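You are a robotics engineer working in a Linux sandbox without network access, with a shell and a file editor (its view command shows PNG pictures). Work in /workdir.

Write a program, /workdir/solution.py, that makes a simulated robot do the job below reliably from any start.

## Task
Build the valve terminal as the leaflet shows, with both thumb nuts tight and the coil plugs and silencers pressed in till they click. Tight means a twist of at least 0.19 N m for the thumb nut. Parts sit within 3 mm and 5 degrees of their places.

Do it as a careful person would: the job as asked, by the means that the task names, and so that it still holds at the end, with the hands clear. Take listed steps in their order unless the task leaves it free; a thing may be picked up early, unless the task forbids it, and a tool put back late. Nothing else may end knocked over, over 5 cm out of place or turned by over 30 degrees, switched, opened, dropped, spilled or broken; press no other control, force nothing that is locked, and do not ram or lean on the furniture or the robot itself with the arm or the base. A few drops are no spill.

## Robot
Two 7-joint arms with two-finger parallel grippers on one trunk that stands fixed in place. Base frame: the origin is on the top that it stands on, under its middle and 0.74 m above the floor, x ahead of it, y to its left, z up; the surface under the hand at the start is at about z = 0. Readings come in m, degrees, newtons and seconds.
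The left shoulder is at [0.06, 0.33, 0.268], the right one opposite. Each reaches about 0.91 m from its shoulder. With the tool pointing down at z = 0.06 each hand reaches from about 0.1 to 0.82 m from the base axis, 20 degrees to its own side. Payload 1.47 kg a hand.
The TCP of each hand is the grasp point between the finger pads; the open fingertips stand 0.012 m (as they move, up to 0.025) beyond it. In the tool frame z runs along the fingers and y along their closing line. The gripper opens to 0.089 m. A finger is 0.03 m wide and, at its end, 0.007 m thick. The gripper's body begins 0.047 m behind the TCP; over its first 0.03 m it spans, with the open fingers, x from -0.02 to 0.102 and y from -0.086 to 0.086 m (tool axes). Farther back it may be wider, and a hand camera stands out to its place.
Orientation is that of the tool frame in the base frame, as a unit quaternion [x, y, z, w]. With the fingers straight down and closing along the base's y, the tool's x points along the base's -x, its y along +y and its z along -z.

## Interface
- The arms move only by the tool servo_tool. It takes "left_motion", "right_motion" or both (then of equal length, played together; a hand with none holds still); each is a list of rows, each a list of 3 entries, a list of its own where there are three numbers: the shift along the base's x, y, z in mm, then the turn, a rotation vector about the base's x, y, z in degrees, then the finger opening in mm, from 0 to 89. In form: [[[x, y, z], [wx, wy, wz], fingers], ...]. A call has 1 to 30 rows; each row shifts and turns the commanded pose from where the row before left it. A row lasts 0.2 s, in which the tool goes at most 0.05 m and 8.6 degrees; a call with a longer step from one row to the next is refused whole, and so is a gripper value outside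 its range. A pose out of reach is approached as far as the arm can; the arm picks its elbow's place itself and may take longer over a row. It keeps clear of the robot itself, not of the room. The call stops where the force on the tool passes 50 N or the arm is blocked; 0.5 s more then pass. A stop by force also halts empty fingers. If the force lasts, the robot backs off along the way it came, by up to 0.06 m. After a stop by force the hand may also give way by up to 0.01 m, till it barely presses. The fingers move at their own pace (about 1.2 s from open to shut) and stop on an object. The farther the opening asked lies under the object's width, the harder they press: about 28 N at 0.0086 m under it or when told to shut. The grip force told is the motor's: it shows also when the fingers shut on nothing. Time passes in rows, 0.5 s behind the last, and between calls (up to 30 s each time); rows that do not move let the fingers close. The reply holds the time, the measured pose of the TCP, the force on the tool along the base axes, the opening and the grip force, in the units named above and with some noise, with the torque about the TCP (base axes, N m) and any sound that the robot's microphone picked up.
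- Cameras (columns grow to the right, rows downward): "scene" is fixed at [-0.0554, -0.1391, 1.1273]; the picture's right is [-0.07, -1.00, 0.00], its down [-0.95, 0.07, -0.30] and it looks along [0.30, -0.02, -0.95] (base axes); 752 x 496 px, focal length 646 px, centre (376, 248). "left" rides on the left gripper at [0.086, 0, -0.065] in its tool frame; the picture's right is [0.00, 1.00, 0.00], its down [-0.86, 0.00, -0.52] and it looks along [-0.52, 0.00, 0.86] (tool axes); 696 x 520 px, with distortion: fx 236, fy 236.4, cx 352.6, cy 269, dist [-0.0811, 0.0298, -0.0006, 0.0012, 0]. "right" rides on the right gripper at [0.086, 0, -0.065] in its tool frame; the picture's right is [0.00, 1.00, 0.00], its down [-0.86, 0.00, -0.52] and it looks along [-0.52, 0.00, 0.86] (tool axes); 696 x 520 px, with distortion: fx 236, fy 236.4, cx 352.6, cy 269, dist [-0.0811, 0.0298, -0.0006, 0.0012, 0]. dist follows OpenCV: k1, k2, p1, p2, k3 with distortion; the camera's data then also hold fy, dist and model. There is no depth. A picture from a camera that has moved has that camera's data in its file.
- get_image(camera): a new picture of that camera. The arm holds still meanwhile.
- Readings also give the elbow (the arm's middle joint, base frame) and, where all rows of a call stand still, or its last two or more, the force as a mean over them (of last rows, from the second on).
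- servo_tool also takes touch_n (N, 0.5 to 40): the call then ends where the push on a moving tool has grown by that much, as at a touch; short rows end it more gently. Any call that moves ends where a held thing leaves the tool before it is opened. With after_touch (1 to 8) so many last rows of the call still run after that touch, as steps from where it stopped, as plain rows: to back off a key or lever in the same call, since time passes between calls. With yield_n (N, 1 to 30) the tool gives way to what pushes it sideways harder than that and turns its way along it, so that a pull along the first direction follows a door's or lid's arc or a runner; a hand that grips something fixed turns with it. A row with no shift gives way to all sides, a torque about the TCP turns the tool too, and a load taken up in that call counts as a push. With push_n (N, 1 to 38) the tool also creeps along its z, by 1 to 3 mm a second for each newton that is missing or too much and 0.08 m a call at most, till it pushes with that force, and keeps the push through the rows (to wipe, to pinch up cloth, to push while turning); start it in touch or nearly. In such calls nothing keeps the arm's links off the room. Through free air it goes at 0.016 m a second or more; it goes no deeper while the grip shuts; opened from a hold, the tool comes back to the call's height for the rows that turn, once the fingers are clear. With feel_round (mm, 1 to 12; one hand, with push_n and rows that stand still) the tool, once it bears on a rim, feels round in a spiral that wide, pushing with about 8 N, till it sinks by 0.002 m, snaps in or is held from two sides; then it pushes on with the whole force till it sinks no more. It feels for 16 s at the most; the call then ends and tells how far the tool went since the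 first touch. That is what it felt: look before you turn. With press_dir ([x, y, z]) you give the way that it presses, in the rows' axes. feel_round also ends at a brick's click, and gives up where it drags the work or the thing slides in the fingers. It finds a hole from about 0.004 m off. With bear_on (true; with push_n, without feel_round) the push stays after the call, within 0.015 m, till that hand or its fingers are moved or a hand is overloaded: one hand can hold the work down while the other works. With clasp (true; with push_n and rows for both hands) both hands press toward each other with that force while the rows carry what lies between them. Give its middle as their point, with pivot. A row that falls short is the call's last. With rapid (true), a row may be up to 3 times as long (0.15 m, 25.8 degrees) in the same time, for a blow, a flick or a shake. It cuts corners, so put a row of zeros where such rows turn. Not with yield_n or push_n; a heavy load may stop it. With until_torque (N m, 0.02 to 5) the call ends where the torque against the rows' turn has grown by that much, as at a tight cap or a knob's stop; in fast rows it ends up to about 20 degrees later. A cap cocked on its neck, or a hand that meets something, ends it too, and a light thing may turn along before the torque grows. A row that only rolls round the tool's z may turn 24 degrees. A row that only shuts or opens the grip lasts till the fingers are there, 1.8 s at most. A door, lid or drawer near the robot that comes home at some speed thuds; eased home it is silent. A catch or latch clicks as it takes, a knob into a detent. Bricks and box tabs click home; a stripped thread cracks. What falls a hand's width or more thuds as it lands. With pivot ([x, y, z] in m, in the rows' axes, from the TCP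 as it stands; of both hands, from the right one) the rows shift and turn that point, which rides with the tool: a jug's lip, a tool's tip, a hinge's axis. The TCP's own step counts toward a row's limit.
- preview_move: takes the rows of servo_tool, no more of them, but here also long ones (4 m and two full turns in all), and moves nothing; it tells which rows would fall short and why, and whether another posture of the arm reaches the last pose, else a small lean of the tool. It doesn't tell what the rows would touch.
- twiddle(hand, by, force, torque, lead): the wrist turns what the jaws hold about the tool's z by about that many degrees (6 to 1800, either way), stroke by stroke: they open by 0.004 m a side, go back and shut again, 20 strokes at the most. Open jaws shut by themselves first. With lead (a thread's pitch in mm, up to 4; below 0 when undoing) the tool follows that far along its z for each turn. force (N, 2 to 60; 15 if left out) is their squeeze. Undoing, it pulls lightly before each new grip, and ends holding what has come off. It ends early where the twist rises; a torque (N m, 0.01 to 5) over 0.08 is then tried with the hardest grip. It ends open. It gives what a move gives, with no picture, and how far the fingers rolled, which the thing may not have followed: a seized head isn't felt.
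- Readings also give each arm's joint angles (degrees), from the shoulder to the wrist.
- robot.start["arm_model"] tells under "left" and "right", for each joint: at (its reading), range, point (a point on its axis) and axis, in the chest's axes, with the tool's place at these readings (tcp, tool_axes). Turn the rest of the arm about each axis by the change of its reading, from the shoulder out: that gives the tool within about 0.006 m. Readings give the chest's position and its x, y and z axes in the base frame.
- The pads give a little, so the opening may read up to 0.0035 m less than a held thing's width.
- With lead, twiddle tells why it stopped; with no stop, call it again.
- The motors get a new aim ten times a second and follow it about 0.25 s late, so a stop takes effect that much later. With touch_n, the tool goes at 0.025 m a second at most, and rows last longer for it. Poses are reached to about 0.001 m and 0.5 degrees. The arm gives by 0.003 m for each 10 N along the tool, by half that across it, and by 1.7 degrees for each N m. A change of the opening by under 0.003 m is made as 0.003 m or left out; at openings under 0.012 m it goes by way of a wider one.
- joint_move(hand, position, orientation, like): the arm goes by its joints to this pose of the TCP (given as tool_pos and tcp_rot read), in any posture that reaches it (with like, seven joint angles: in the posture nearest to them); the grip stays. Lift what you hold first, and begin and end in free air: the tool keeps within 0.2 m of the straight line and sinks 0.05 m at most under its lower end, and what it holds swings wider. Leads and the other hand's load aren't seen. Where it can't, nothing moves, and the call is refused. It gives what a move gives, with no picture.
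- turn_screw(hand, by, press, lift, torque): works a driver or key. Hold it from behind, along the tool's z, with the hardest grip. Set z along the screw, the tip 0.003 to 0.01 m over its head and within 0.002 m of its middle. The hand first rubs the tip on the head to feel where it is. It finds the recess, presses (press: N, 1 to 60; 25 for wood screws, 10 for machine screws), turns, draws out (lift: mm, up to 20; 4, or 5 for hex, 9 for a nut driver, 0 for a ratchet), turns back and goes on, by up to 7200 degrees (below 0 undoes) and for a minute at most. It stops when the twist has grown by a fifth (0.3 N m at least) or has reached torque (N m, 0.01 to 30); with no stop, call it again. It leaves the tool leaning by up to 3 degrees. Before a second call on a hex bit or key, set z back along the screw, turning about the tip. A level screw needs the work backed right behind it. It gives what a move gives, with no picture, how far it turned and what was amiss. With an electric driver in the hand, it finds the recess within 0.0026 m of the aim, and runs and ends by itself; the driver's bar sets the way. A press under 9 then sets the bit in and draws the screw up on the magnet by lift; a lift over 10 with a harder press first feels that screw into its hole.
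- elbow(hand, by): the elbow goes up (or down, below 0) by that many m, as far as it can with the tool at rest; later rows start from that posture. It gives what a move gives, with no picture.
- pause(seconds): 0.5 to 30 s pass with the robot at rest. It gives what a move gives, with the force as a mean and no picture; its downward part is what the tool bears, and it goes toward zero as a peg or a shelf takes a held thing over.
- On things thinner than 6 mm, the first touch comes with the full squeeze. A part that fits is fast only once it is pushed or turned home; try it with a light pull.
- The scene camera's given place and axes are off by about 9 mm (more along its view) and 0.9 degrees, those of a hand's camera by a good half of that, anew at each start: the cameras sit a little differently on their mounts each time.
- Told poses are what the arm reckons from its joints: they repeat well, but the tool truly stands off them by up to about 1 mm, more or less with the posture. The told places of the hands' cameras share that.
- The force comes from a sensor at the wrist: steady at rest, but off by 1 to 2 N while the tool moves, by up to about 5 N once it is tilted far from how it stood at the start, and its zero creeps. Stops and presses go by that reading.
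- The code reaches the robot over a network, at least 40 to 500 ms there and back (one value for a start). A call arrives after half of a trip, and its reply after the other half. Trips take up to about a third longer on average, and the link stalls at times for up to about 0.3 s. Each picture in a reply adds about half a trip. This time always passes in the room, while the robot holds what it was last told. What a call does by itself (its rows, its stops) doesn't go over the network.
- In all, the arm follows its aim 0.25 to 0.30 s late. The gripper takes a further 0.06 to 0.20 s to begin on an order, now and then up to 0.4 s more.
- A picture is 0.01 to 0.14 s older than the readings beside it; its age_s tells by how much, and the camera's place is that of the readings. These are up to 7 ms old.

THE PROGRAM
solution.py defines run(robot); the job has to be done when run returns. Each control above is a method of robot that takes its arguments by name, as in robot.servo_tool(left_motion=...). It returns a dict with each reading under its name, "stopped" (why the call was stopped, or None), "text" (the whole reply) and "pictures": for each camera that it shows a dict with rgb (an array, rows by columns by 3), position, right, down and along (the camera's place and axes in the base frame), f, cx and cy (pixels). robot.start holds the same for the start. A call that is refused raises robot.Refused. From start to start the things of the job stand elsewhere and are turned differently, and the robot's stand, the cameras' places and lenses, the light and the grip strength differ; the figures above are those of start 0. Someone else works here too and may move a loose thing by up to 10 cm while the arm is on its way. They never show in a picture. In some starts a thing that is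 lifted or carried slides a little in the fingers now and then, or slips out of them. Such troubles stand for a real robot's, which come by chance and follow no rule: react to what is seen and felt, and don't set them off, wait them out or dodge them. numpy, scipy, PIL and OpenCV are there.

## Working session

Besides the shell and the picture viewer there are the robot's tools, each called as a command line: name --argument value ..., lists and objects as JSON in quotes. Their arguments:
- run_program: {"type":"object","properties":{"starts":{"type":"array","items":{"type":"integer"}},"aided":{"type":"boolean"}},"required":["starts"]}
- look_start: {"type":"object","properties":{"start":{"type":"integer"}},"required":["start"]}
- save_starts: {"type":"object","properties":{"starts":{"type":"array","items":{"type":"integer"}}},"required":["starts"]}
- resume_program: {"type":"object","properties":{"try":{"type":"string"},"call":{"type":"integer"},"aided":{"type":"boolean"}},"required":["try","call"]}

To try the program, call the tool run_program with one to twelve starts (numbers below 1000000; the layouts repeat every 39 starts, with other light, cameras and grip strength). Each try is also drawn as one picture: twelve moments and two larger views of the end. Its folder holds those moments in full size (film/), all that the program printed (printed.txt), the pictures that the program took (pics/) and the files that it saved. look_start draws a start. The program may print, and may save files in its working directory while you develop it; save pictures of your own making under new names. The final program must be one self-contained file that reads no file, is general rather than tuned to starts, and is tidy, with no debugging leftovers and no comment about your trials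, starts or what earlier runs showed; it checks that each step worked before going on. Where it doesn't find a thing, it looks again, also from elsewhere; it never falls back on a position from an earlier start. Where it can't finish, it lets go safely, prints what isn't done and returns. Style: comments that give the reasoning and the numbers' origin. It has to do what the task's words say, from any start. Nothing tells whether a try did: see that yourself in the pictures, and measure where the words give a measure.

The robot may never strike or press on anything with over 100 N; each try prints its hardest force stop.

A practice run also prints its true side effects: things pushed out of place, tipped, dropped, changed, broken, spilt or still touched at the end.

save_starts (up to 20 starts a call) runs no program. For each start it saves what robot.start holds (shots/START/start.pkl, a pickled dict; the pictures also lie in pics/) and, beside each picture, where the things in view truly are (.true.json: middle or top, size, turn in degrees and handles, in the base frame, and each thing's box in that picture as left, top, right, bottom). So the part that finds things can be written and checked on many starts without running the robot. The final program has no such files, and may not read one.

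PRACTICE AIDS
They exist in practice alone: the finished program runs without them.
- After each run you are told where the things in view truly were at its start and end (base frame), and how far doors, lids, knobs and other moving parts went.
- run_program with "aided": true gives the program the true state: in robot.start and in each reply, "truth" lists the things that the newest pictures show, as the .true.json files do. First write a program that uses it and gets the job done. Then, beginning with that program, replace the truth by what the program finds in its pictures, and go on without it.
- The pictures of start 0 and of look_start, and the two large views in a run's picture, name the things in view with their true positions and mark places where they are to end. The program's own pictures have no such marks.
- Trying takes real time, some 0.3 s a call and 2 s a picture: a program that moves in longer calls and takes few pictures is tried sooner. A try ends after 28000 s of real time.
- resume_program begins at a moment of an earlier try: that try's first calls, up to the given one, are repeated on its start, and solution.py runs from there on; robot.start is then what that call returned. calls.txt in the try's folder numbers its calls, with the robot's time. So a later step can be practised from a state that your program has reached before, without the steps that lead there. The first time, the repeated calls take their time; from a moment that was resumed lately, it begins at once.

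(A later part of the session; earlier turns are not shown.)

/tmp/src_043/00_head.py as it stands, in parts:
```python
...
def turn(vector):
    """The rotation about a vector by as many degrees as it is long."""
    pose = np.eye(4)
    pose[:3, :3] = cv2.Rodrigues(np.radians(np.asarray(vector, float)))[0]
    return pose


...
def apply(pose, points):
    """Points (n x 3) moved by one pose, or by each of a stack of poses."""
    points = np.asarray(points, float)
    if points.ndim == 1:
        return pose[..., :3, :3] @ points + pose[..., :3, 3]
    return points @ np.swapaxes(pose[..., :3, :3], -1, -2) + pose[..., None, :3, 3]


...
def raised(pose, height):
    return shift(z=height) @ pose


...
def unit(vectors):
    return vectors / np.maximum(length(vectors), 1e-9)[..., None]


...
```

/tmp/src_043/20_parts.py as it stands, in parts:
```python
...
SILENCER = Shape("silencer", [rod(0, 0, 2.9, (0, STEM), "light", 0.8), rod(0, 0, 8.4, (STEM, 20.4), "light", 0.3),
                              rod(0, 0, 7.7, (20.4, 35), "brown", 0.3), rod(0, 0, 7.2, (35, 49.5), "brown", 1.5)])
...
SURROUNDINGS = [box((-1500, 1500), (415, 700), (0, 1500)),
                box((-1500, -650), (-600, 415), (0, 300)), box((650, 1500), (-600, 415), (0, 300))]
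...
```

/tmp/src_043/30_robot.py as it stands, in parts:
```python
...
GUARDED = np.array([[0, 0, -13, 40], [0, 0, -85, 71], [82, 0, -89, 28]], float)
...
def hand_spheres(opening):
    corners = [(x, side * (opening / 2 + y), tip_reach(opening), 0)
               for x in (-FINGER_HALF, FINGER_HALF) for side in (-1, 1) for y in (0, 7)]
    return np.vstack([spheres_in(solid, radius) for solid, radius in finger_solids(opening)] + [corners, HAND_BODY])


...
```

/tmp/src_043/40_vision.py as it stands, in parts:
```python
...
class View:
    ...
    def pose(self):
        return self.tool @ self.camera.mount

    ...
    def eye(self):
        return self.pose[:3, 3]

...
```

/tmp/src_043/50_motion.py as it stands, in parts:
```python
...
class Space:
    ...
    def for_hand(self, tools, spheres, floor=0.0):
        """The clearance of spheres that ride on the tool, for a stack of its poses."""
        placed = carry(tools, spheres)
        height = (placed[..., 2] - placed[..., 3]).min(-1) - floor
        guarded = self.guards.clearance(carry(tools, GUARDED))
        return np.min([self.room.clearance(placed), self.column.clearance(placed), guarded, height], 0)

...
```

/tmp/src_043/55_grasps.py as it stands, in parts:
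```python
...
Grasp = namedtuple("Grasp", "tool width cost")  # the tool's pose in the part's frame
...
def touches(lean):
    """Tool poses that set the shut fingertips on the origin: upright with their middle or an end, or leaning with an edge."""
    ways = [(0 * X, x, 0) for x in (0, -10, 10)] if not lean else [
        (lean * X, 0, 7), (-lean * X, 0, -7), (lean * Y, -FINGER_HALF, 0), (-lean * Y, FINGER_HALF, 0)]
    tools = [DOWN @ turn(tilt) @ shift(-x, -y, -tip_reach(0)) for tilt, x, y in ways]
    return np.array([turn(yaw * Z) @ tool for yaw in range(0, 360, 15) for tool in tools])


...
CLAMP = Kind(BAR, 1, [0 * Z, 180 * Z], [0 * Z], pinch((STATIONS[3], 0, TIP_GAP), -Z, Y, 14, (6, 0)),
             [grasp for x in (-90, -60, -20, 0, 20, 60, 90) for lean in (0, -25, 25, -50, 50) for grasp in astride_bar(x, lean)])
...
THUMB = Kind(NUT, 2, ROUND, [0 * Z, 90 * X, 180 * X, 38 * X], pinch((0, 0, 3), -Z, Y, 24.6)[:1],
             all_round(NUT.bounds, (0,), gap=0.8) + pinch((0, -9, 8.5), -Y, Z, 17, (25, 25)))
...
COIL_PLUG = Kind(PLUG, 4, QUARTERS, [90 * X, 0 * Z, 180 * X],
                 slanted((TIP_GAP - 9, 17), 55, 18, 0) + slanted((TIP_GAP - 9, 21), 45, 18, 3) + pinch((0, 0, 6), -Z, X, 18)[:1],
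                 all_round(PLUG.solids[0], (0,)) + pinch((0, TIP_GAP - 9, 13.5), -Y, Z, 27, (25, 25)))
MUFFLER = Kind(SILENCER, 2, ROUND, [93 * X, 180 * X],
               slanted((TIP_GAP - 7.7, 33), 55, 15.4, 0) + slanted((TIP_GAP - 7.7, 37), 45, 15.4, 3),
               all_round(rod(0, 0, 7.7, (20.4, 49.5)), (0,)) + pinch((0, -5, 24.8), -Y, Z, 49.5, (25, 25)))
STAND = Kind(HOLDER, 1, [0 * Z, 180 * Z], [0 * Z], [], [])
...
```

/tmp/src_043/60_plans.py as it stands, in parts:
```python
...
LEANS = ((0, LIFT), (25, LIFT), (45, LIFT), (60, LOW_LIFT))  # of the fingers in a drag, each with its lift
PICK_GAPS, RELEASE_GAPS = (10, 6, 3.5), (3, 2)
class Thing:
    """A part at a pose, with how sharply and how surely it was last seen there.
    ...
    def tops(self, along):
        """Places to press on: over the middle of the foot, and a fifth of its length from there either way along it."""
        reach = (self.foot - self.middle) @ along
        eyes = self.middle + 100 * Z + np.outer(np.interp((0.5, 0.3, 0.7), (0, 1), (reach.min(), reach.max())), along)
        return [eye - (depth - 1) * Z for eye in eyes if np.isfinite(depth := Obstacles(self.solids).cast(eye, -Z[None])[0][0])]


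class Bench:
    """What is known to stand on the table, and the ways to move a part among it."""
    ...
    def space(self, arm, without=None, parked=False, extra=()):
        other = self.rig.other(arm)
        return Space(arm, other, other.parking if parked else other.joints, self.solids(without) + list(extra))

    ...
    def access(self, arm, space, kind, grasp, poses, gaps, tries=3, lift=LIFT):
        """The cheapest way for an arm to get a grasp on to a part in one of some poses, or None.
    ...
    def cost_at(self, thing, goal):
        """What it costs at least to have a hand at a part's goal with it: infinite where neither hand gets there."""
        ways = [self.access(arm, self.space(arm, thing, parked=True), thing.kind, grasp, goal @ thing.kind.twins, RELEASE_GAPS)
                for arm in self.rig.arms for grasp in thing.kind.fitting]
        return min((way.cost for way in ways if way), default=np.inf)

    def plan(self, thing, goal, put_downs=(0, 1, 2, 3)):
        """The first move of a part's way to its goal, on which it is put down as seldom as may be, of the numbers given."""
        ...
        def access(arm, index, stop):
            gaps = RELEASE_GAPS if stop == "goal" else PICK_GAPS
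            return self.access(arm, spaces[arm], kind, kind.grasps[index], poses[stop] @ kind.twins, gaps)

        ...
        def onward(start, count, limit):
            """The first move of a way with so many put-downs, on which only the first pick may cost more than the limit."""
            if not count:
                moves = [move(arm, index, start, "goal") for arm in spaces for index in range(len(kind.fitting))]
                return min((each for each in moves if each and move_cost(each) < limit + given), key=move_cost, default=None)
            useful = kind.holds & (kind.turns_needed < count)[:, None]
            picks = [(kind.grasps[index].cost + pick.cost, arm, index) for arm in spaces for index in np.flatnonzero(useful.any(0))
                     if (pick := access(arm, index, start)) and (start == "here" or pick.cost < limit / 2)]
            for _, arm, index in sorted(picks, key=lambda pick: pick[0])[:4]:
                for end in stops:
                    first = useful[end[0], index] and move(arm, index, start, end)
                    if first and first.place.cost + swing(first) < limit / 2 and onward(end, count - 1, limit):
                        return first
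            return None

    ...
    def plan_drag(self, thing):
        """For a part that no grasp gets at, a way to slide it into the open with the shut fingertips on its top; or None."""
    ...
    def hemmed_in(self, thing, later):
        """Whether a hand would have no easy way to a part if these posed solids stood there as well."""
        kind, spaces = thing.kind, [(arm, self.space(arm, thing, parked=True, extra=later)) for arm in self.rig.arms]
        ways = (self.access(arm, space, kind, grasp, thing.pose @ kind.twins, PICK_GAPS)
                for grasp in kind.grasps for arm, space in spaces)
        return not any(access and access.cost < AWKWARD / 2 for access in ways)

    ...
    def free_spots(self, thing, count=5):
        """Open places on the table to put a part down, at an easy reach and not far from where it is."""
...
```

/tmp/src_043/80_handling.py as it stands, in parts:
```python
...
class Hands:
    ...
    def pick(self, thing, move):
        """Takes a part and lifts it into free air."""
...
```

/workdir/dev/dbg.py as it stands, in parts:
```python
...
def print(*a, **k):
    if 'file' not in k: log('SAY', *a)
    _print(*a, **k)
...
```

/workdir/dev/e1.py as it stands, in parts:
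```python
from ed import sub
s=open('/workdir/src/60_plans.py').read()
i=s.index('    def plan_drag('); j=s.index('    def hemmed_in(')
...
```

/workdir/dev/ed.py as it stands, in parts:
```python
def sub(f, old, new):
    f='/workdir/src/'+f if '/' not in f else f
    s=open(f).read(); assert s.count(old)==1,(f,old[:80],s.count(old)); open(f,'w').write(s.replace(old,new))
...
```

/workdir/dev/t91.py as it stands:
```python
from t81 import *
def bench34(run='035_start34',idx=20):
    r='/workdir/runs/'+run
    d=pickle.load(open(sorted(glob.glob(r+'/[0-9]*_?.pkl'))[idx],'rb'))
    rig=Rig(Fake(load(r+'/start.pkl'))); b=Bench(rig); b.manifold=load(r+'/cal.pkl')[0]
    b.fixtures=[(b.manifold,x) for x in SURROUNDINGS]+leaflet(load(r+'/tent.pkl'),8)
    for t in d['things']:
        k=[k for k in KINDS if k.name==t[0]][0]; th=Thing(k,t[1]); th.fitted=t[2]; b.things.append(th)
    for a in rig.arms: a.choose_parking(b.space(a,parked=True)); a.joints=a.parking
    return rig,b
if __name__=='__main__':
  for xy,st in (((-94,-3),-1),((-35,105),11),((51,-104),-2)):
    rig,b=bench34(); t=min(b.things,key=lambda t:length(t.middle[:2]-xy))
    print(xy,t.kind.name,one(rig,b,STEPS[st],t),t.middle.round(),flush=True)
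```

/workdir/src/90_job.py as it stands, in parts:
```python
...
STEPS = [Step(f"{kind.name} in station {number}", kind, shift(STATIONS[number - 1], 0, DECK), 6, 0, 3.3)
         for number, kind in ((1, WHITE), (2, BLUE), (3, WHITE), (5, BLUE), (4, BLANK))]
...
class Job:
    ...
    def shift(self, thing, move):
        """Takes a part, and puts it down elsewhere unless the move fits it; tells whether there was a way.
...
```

```bash
cd /workdir/dev; cat > t120.py <<'E'
from t91 import *
import time
def scene(xy,yaw):
    rig,b=bench34('042_start422',20)
    b.things=[]
    for s in STEPS[:5]:
        t=Thing(s.kind,b.manifold@s.place); t.fitted=True; b.things.append(t)
    for k,x,y,a in ((THUMB,472,-200,0),(THUMB,280,-255,0),(MUFFLER,539,-111,0),(MUFFLER,411,-26,81),(COIL_PLUG,263,-195,52),(COIL_PLUG,171,-8,-22),(COIL_PLUG,131,-147,87),(COIL_PLUG,305,-96,-113),(STAND,395,-120,-90)):
        b.things.append(Thing(k,shift(x,y,0)@turn(a*Z)@k.rests[0]))
    t=Thing(CLAMP,shift(*xy,0)@turn(yaw*Z)@CLAMP.rests[0]); b.things.append(t)
    return rig,b,t
if __name__=='__main__':
  for xy in ((234,162),(189,245)):
    rig,b,t=scene(xy,85); goal=b.manifold@STEPS[5].place
    print('bar',xy,'cost_at',b.cost_at(t,goal), 'hemmed', b.hemmed_in(t,[]))
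    for arm in rig.arms:
        sp=b.space(arm,t,parked=True)
        print(arm.side,'goal',[(a and round(a.cost)) for g in CLAMP.fitting for a in [b.access(arm,sp,CLAMP,g,goal@CLAMP.twins,RELEASE_GAPS)]])
        print(arm.side,'here',[(i,g.tool[:3,3].round(),round(a.cost)) for i,g in enumerate(CLAMP.grasps) if (a:=b.access(arm,sp,CLAMP,g,t.pose@CLAMP.twins,PICK_GAPS))])
    t0=time.time(); m=b.plan(t,goal); print('plan',m and (m.arm.side,m.fits,m.pick.cost,m.place.cost,m.place.pose[:3,3]),time.time()-t0)
    print('spots',[s.round() for s in b.free_spots(t)])
    d=b.plan_drag(t); print('drag',d and (d.arm.side,d.way,d.access.cost),time.time()-t0)
E
python t120.py
```

```text
bar (234, 162) cost_at 17.263369576825472 hemmed False
left goal [27, 26]
left here [(2, array([-90.,   0.,  27.]), 48), (3, array([-90.,   0.,  27.]), 48), (6, array([-101.,    0.,   31.]), 27), (7, array([-101.,    0.,   31.]), 37), (11, array([-109.,    0.,   29.]), 21), (62, array([90.,  0., 27.]), 48), (63, array([90.,  0., 27.]), 48), (64, array([101.,   0.,  31.]), 37), (65, array([101.,   0.,  31.]), 27), (68, array([109.,   0.,  29.]), 21)]
right goal [17, 21]
right here [(2, array([-90.,   0.,  27.]), 40), (3, array([-90.,   0.,  27.]), 35), (6, array([-101.,    0.,   31.]), 54), (7, array([-101.,    0.,   31.]), 53), (11, array([-109.,    0.,   29.]), 30), (62, array([90.,  0., 27.]), 35), (63, array([90.,  0., 27.]), 40), (64, array([101.,   0.,  31.]), 53), (65, array([101.,   0.,  31.]), 54), (68, array([109.,   0.,  29.]), 30)]
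plan ('left', False, np.float64(27.45887073020963), np.float64(18.66042857088502), array([318.32, 589.69,   0.  ])) 12.554850578308105
spots [array([318., 590.,   0.]), array([218., 589.,   0.]), array([418., 590.,   0.]), array([118., 609.,   0.]), array([ 38., 549.,   0.])]
drag ('right', array([-30.07,  95.37,   0.  ]), np.float64(19.63681118309036)) 28.585414171218872
bar (189, 245) cost_at 17.263369576825472 hemmed False
left goal [27, 26]
left here [(2, array([-90.,   0.,  27.]), 46), (3, array([-90.,   0.,  27.]), 61), (6, array([-101.,    0.,   31.]), 10), (7, array([-101.,    0.,   31.]), 17), (8, array([-71.,   0.,  29.]), 34), (11, array([-109.,    0.,   29.]), 20), (12, array([-60.,   0.,  27.]), 67), (15, array([-49.,   0.,  31.]), 59), (16, array([-71.,   0.,  31.]), 15), (17, array([-71.,   0.,  31.]), 17), (18, array([-41.,   0.,  29.]), 70), (21, array([-79.,   0.,  29.]), 17), (24, array([-9.,  0., 31.]), 47), (25, array([-9.,  0., 31.]), 41), (26, array([-31.,   0.,  31.]), 26), (27, array([-31.,   0.,  31.]), 27), (28, array([-1.,  0., 29.]), 30), (31, array([-39.,   0.,  29.]), 24), (34, array([11.,  0., 31.]), 35), (35, array([11.,  0., 31.]), 34), (36, array([-11.,   0.,  31.]), 34), (37, array([-11.,   0.,  31.]), 35), (38, array([19.,  0., 29.]), 28), (41, array([-19.,   0.,  29.]), 28), (44, array([31.,  0., 31.]), 27), (45, array([31.,  0., 31.]), 26), (46, array([ 9.,  0., 31.]), 41), (47, array([ 9.,  0., 31.]), 47), (48, array([39.,  0., 29.]), 24), (51, array([ 1.,  0., 29.]), 30), (53, array([60.,  0., 27.]), 67), (54, array([71.,  0., 31.]), 17), (55, array([71.,  0., 31.]), 15), (56, array([49.,  0., 31.]), 59), (58, array([79.,  0., 29.]), 17), (61, array([41.,  0., 29.]), 70), (62, array([90.,  0., 27.]), 61), (63, array([90.,  0., 27.]),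 46), (64, array([101.,   0.,  31.]), 17), (65, array([101.,   0.,  31.]), 10), (68, array([109.,   0.,  29.]), 20), (71, array([71.,  0., 29.]), 34)]
right goal [17, 21]
right here [(2, array([-90.,   0.,  27.]), 21), (3, array([-90.,   0.,  27.]), 2), (6, array([-101.,    0.,   31.]), 20), (7, array([-101.,    0.,   31.]), 20), (11, array([-109.,    0.,   29.]), 26), (12, array([-60.,   0.,  27.]), 32), (13, array([-60.,   0.,  27.]), 12), (16, array([-71.,   0.,  31.]), 18), (17, array([-71.,   0.,  31.]), 20), (18, array([-41.,   0.,  29.]), 42), (21, array([-79.,   0.,  29.]), 26), (24, array([-9.,  0., 31.]), 33), (25, array([-9.,  0., 31.]), 37), (26, array([-31.,   0.,  31.]), 17), (27, array([-31.,   0.,  31.]), 21), (28, array([-1.,  0., 29.]), 37), (31, array([-39.,   0.,  29.]), 27), (34, array([11.,  0., 31.]), 26), (35, array([11.,  0., 31.]), 27), (36, array([-11.,   0.,  31.]), 27), (37, array([-11.,   0.,  31.]), 26), (38, array([19.,  0., 29.]), 30), (41, array([-19.,   0.,  29.]), 30), (44, array([31.,  0., 31.]), 21), (45, array([31.,  0., 31.]), 17), (46, array([ 9.,  0., 31.]), 37), (47, array([ 9.,  0., 31.]), 33), (48, array([39.,  0., 29.]), 27), (51, array([ 1.,  0., 29.]), 37), (52, array([60.,  0., 27.]), 12), (53, array([60.,  0., 27.]), 32), (54, array([71.,  0., 31.]), 20), (55, array([71.,  0., 31.]), 18), (58, array([79.,  0., 29.]), 26), (61, array([41.,  0., 29.]), 42), (62, array([90.,  0., 27.]), 2), (63, array([90.,  0., 27.]), 21), (64, array([101.,   0.,  31.]), 20), (65, array([101.,   0.,  31.]), 20), (68, array([109.,   0.,  29.]), 26)]
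plan None 27.80362105369568
spots [array([318., 590.,   0.]), array([218., 589.,   0.]), array([418., 590.,   0.]), array([118., 609.,   0.]), array([ 38., 549.,   0.])]
drag None 44.273701906204224
```

```bash
cd /workdir/dev; python - <<'E'
from ed import sub
sub('60_plans.py', """            for _, arm, index in sorted(picks, key=lambda pick: pick[0])[:4]:
""", """            picks.sort(key=lambda pick: pick[0])
            # The cheapest picks may all be by an arm that reaches no open spot, so the other one has its turn too.
            for _, arm, index in picks[:4] + [pick for pick in picks[4:] if pick[1] is not picks[0][1]][:3]:
""")
E
cd ..; python build.py; cd dev; head -5 t81.py
cat > t121.py <<'E'
from t120 import *
for xy in ((189,245),):
    rig,b,t=scene(xy,85); goal=b.manifold@STEPS[5].place
    t0=time.time(); m=b.plan(t,goal); print('plan',m and (m.arm.side,m.fits,m.grasp.tool[:3,3],m.pick.cost,m.place.cost,m.place.pose[:3,3]),time.time()-t0)
E
cat > t122.py <<'E'
from t91 import *
import time
rig,b=bench34('042_start422',20)
old=b.manifold; b.manifold=shift(-50,-100,0)@old
b.fixtures=[(b.manifold,x) for x in SURROUNDINGS]; b.things=[]
for s in STEPS[:-1]:
    t=Thing(s.kind,b.manifold@s.place); t.fitted=True; b.things.append(t)
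for arm in rig.arms: print(arm.side,[ (s.centre,s.half) for s in arm.chain.column], arm.chain.guard.centre, arm.chain.guard.half)
print(GUARDED)
for yaw in (-106,-16):
    p=turn(yaw*Z)@MUFFLER.rests[0]; p=shift(*(np.r_[54,-253,0]-apply(p,SILENCER.middle)*(1,1,0)))@p
    t=Thing(MUFFLER,p); b.things.append(t); print('axis',p[:3,2],t.middle)
    lw=unit(p[:3,2]*(1,1,0))
    for arm in rig.arms:
        sp=b.space(arm,parked=True)
        for top in t.tops(lw)[:1]:
            for lean,lift in LEANS:
                tools=shift(*top)@touches(lean); way=np.array([raised(tools,min(h,lift)) for h in (0,6,14,25)])
                r=sp.for_hand(way,hand_spheres(0),-np.inf).min(0); ok=r>0.4
                roll=np.cross(p[:3,2],Z); ok2=ok&(np.abs(unit(tools[:,:2,2])@roll[:2])<0.8)
                a=b.access(arm,sp,None,Grasp(np.eye(4),0,0),tools[ok],(0,),tries=15,lift=lift) if ok.any() else None
                print(arm.side,lean,ok.sum(),ok2.sum(),round(r.max(),1),a and (round(a.cost),a.pose[:3,2].round(2)),flush=True)
    b.things.remove(t)
E
(timeout 60 python t121.py > /tmp/a.txt 2>&1 &) ; timeout 60 python t122.py; sleep 8; cat /tmp/a.txt; tail -75 ../runs/043_start435/calls.txt | awk '{printf "%s %s %s; ", $1,$2,substr($4,1,5)}'
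```

```text
from simplan import *
# one part close to a column or the foot
def one(rig,b,step,t):
    goal=b.manifold@step.place; moves=[]; t0=time.time(); b.barred.clear()
    for a in rig.arms: a.joints=a.parking
left [(array([ 59.77, 330.12,   8.  ]), array([66., 66.,  8.])), (array([ 59.77, 330.12, 134.05]), array([ 54.  ,  54.  , 134.05])), (array([ 59.77, 330.12, 268.1 ]), array([72., 72., 55.])), (array([  2.27, 330.12,  25.  ]), array([57.5, 25. , 25. ]))] [ 59.77 330.12 161.55] [ 70.    70.   106.55]
right [(array([  60.03, -329.88,    8.  ]), array([66., 66.,  8.])), (array([  60.03, -329.88,  134.05]), array([ 54.  ,  54.  , 134.05])), (array([  60.03, -329.88,  268.1 ]), array([72., 72., 55.])), (array([   2.53, -329.88,   25.  ]), array([57.5, 25. , 25. ]))] [  60.03 -329.88  161.55] [ 70.    70.   106.55]
[[  0.   0. -13.  40.]
 [  0.   0. -85.  71.]
 [ 82.   0. -89.  28.]]
axis [-0.96  0.28 -0.05] [  54.   -253.      8.48]
left 0 0 0 -87.4 None
left 25 0 0 -28.9 None
left 45 0 0 -9.0 None
left 60 0 0 -2.9 None
right 0 0 0 -51.4 None
right 25 0 0 -21.6 None
right 45 0 0 -9.0 None
right 60 0 0 -2.9 None
axis [-0.28 -0.96 -0.05] [  54.   -253.      8.48]
left 0 0 0 -96.0 None
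left 25 0 0 -30.1 None
left 45 0 0 -17.5 None
left 60 0 0 -9.6 None
right 0 0 0 -60.0 None
right 25 0 0 -30.1 None
right 45 0 0 -17.5 None
right 60 0 0 -9.6 None
765 1607.6 joint; 766 1610.2 joint; 767 1610.3 get_i; 768 1612.5 servo; 769 1613.5 servo; 770 1613.5 get_i; 771 1615.3 servo; 772 1618.1 servo; 773 1619.3 servo; 774 1620.8 servo; 775 1621.8 servo; 776 1623.3 servo; 777 1624.5 joint; 778 1625.8 joint; 779 1625.8 get_i; 780 1627.1 servo; 781 1628.7 servo; 782 1630.7 servo; 783 1632.9 servo; 784 1635.1 servo; 785 1636.7 servo; 786 1637.5 servo; 787 1644.5 servo; 788 1646.2 joint; 789 1647.4 joint; 790 1648.7 joint; 791 1650.3 joint; 792 1651.7 joint; 793 1651.8 get_i; 794 1652.8 servo; 795 1655.4 servo; 796 1657.2 servo; 797 1657.2 get_i; 798 1658.7 servo; 799 1659.9 servo; 800 1661.3 servo; 801 1661.3 get_i; 802 1663.7 joint; 803 1663.7 get_i; 804 1667.3 joint; 805 1668.8 joint; 806 1670.3 joint; 807 1671.9 joint; 808 1673.4 joint; 809 1674.9 joint; 810 1677.4 servo; 811 1679.1 joint; 812 1680.5 joint; 813 1681.8 joint; 814 1683.2 joint; 815 1684.5 joint; 816 1685.7 joint; 817 1685.8 get_i; 818 1688.3 joint; 819 1690.2 joint; 820 1690.3 get_i; 821 1693.0 joint; 822 1695.2 joint; 823 1697.3 joint; 824 1699.1 joint; 825 1699.1 get_i; 826 1702.3 get_i; 827 1705.2 get_i; 828 1708.3 get_i; 829 1711.0 get_i; 830 1714.2 get_i; 831 1716.7 get_i; 832 1720.0 get_i; 833 1720.5 get_i; 834 1722.2 joint; 835 1723.6 joint; 836 1725.8 joint; 837 1727.3 joint; 838 1728.8 joint; 839 1729.6 joint; 
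```

```bash
cd /workdir/dev; cat /tmp/a.txt; sed -i 's/for lean,lift in LEANS:/for lean,lift in ((65,8),(70,8),(75,8)):/; s/for yaw in (-106,-16)/for yaw in (-106,)/; s/\[:1\]:/[:3]:/' t122.py; timeout 40 python t122.py | tail -19; cat /tmp/a.txt
```

```text
axis [-0.96  0.28 -0.05] [  54.   -253.      8.48]
left 65 0 0 -2.9 None
left 70 0 0 -0.7 None
left 75 2 2 1.6 None
left 65 0 0 -2.6 None
left 70 0 0 -1.5 None
left 75 0 0 -0.6 None
left 65 2 2 1.4 None
left 70 4 2 2.2 None
left 75 8 6 2.0 None
right 65 0 0 -2.9 None
right 70 0 0 -0.7 None
right 75 2 2 1.6 None
right 65 0 0 -2.6 None
right 70 0 0 -1.5 None
right 75 0 0 -0.6 None
right 65 2 2 1.4 (58, array([ 0.64, -0.64, -0.42]))
right 70 4 2 2.2 None
right 75 8 6 2.0 None
```

```bash
cd /workdir/dev; sleep 5; cat /tmp/a.txt; pgrep -f t121; cat simplan.py | head -60
```

```text
plan ('left', False, array([70.63,  0.  , 30.95]), np.float64(14.580376202962798), np.float64(0.698472706602194), array([318.32, 589.69,   0.  ])) 32.476503133773804
from core import *
KN={'blanking block':BLANK,'clamp bar':CLAMP,'thumb nut':THUMB,'coil plug':COIL_PLUG,'silencer':MUFFLER,'silencer holder':STAND}
def layout(s,rng):
    rig=Rig(Fake(load(f'/workdir/shots/{s}/start.pkl'))); b=Bench(rig); lo=Lookout(b)
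    f=f'/workdir/shots/{s}/M.pkl'
    if os.path.exists(f): b.manifold=load(f)
    else:
        runs=sorted(glob.glob(f'/workdir/runs/*_start{s}/cal.pkl'))
        if runs: b.manifold=load(runs[-1])[0]
        else:
            for a in rig.arms: lo.sight(a.view_of(rig.robot.start))
        pickle.dump(b.manifold,open(f,'wb'))
    T={}
    for g in glob.glob(f'/workdir/shots/{s}/pics/*.true.json'):
        for t in json.load(open(g))['things']: T[t['name'],tuple(t['centre'])]=t
    b.fixtures=[(b.manifold,x) for x in SURROUNDINGS]; vs=list(rng.permutation(4)); tent=None
    for t in T.values():
        c=1000*np.array(t['centre']); n=t['name']; P=shift(c[0],c[1],0)@turn(t['yaw']*Z)
        if n=='leaflet': tent=P; continue
        k=KN.get(n) or (WHITE,BLUE)[vs.pop()%2]
        if k is COIL_PLUG: P=P@turn(90*Z)
        P0=P
        for _ in range(50):
            if k is MUFFLER: P=P0@turn(rng.uniform(0,360)*Z)
            P=P@k.rests[0]; m=apply(P,k.shape.middle); P=shift(*((c-m)*(1,1,0)))@P
            if k is not MUFFLER or free(b,Thing(k,P),P): break
        b.things.append(Thing(k,P))
    if tent is None: tent=b.manifold@shift(0,265,0)
    b.fixtures+=leaflet(tent,6)
    for a in rig.arms: a.choose_parking(b.space(a,parked=True)); a.joints=a.parking
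    return rig,b
def free(b,t,P,margin=0.5):
    body=[(np.eye(4),s) for a in b.rig.arms for s in TRUNK+a.chain.column]
    return Obstacles(b.solids(t)+body).clearance(carry(P,t.kind.spheres))>margin
def disturb(b,t,rng,fall,radius=100):
    for _ in range(100):
        r=rng.integers(len(t.kind.rests)) if fall else 0
        d=radius*np.sqrt(rng.random())*spoke(rng.uniform(0,7))
        P=shift(*(t.middle*(1,1,0)+d))@turn(rng.uniform(0,360)*Z)@t.kind.rests[r]
        if free(b,t,P) and abs(apply(inverse(b.manifold),P[:3,3])[1])<360: t.pose=P; return r
STAT=[]
def way(sp,a,g,spheres,leeways):
    for l in leeways:
        v=sp.route(a,g,spheres,np.zeros((0,7)),l)
        if v: return v,l
    raise Setback('no way')
def drive(b,m,check):
    if not check: return True
    a=m.arm; o=b.rig.other(a); o.joints=o.parking
    try:
        way(b.space(a),a.joints,m.pick.joints,hand_spheres(m.pick.opening),(np.inf,))
        th=check; load_=carry(inverse(m.grasp.tool),th.kind.spheres); t0=time.time()
        v,l=way(b.space(a,th),m.pick.joints,m.place.joints,np.vstack([hand_spheres(m.grasp.width),load_]),(70,150,np.inf))
        v=[m.pick.joints]+v; line=np.vstack([np.linspace(p,q,20) for p,q in zip(v,v[1:])]); P=a.chain.tool_poses(line)[:,:3,3]
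        STAT.append((th.kind.name,l,P[:,2].max(),length(np.diff(P,axis=0)).sum(),time.time()-t0,len(v),m.pick.joints,m.place.joints))
    except Setback: return False
    a.joints=m.place.joints; return True
def job(s,seed,mode,verbose=False,routes=True):
    rng=np.random.default_rng(seed); rig,b=layout(s,rng); out=[]; J=Job(rig.robot); J.bench=b; J.rig=rig; early=[]
    J.lookout.inspect=lambda t: False
```

```bash
cd /workdir; grep -h "^real" runs/042_*/printed.txt; for d in runs/043_*; do echo $d $(stat -c %y $d/pics/000_left.png | cut -c12-19) $(stat -c %y $d/film.png | cut -c12-19); done; awk 'length>132 {print FILENAME": "FNR}' src/*.py; diff solution.py /tmp/solution_043.py; python -c "import solution; print('ok')"
```

```text
real 2714 cpu 232 sim 1845 calls 856 pics 163 fitted 14
real 3327 cpu 353 sim 2465 calls 1057 pics 194 fitted 14
real 2692 cpu 239 sim 1891 calls 794 pics 145 fitted 14
real 2702 cpu 202 sim 1864 calls 784 pics 142 fitted 14
real 2281 cpu 177 sim 1485 calls 678 pics 129 fitted 14
real 2601 cpu 187 sim 1838 calls 822 pics 160 fitted 14
real 2494 cpu 177 sim 1740 calls 734 pics 139 fitted 14
real 2455 cpu 193 sim 1686 calls 759 pics 139 fitted 14
real 2507 cpu 211 sim 1708 calls 793 pics 156 fitted 14
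real 2985 cpu 297 sim 2114 calls 962 pics 179 fitted 14
real 2558 cpu 185 sim 1795 calls 752 pics 139 fitted 14
real 2934 cpu 295 sim 1941 calls 856 pics 170 fitted 13
runs/043_start423 00:00:00 00:00:00
runs/043_start425 00:00:00 00:00:00
runs/043_start426 00:00:00 00:00:00
runs/043_start427 00:00:00 00:00:00
runs/043_start428 00:00:00 00:00:00
runs/043_start429 00:00:00 00:00:00
runs/043_start430 00:00:00 00:00:00
runs/043_start431 00:00:00 00:00:00
runs/043_start432 00:00:00 00:00:00
runs/043_start433 00:00:00 00:00:00
runs/043_start434 00:00:00 00:00:00
runs/043_start435 00:00:00 00:00:00
1374,1376c1374
<             picks.sort(key=lambda pick: pick[0])
<             # The cheapest picks may all be by an arm that reaches no open spot, so the other one has its turn too.
<             for _, arm, index in picks[:4] + [pick for pick in picks[4:] if pick[1] is not picks[0][1]][:3]:
---
>             for _, arm, index in sorted(picks, key=lambda pick: pick[0])[:4]:
ok
```

```bash
cd /workdir/dev; head -12 core.py; cat > t123.py <<'E'
from t91 import *
import time,sys
G_=Bench.plan_drag.__globals__
rig,b=bench34('042_start422',20)
old=b.manifold; b.manifold=shift(-50,-100,0)@old
b.fixtures=[(b.manifold,x) for x in SURROUNDINGS]; b.things=[]
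for s in STEPS[:-1]:
    t=Thing(s.kind,b.manifold@s.place); t.fitted=True; b.things.append(t)
base=G_['LEANS']
for yaw in [float(a) for a in sys.argv[1:]]:
    p=turn(yaw*Z)@MUFFLER.rests[0]; p=shift(*(np.r_[54,-253,0]-apply(p,SILENCER.middle)*(1,1,0)))@p
    t=Thing(MUFFLER,p); b.things.append(t)
    for extra in ((),((66,8),)):
        G_['LEANS']=base+extra; t0=time.time(); d=b.plan_drag(t)
        print(yaw,extra,d and (d.arm.side,d.way.round(),round(d.access.cost),d.access.pose[:3,2].round(2)),'%.0fs'%(time.time()-t0),flush=True)
    b.things.remove(t)
E
(timeout 40 python t123.py -106 -86 > /tmp/a.txt 2>&1 &) ; timeout 40 python t123.py 74 94; sleep 1; cat /tmp/a.txt
```

```text
import sys,glob,pickle,json,time,os
sys.path.insert(0,'/workdir/dev'); sys.path.insert(0,'/workdir')
for _f in sorted(glob.glob('/workdir/src/*.py')): exec(compile(open(_f).read(),_f,'exec'))
from mont import mont
np.set_printoptions(suppress=True,precision=2,linewidth=200)
def load(f):
    d=pickle.load(open(f,'rb'))
    if isinstance(d,dict) and 'P' in d and np.ndim(d['P']['rgb'])<3: d['P']['rgb']=cv2.imdecode(d['P']['rgb'],1)
    return d
def tool_of(st,h):
    T=shift(*(1000*np.array(st[h+'_tool_pos']))); T[:3,:3]=Rotation.from_quat(st[h+'_tcp_rot']).as_matrix(); return T
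def start_view(s,h):
74.0 () None 0s
74.0 ((66, 8),) None 1s
94.0 () None 1s
94.0 ((66, 8),) None 1s
-106.0 () None 0s
-106.0 ((66, 8),) None 1s
-86.0 () None 0s
-86.0 ((66, 8),) None 1s
```

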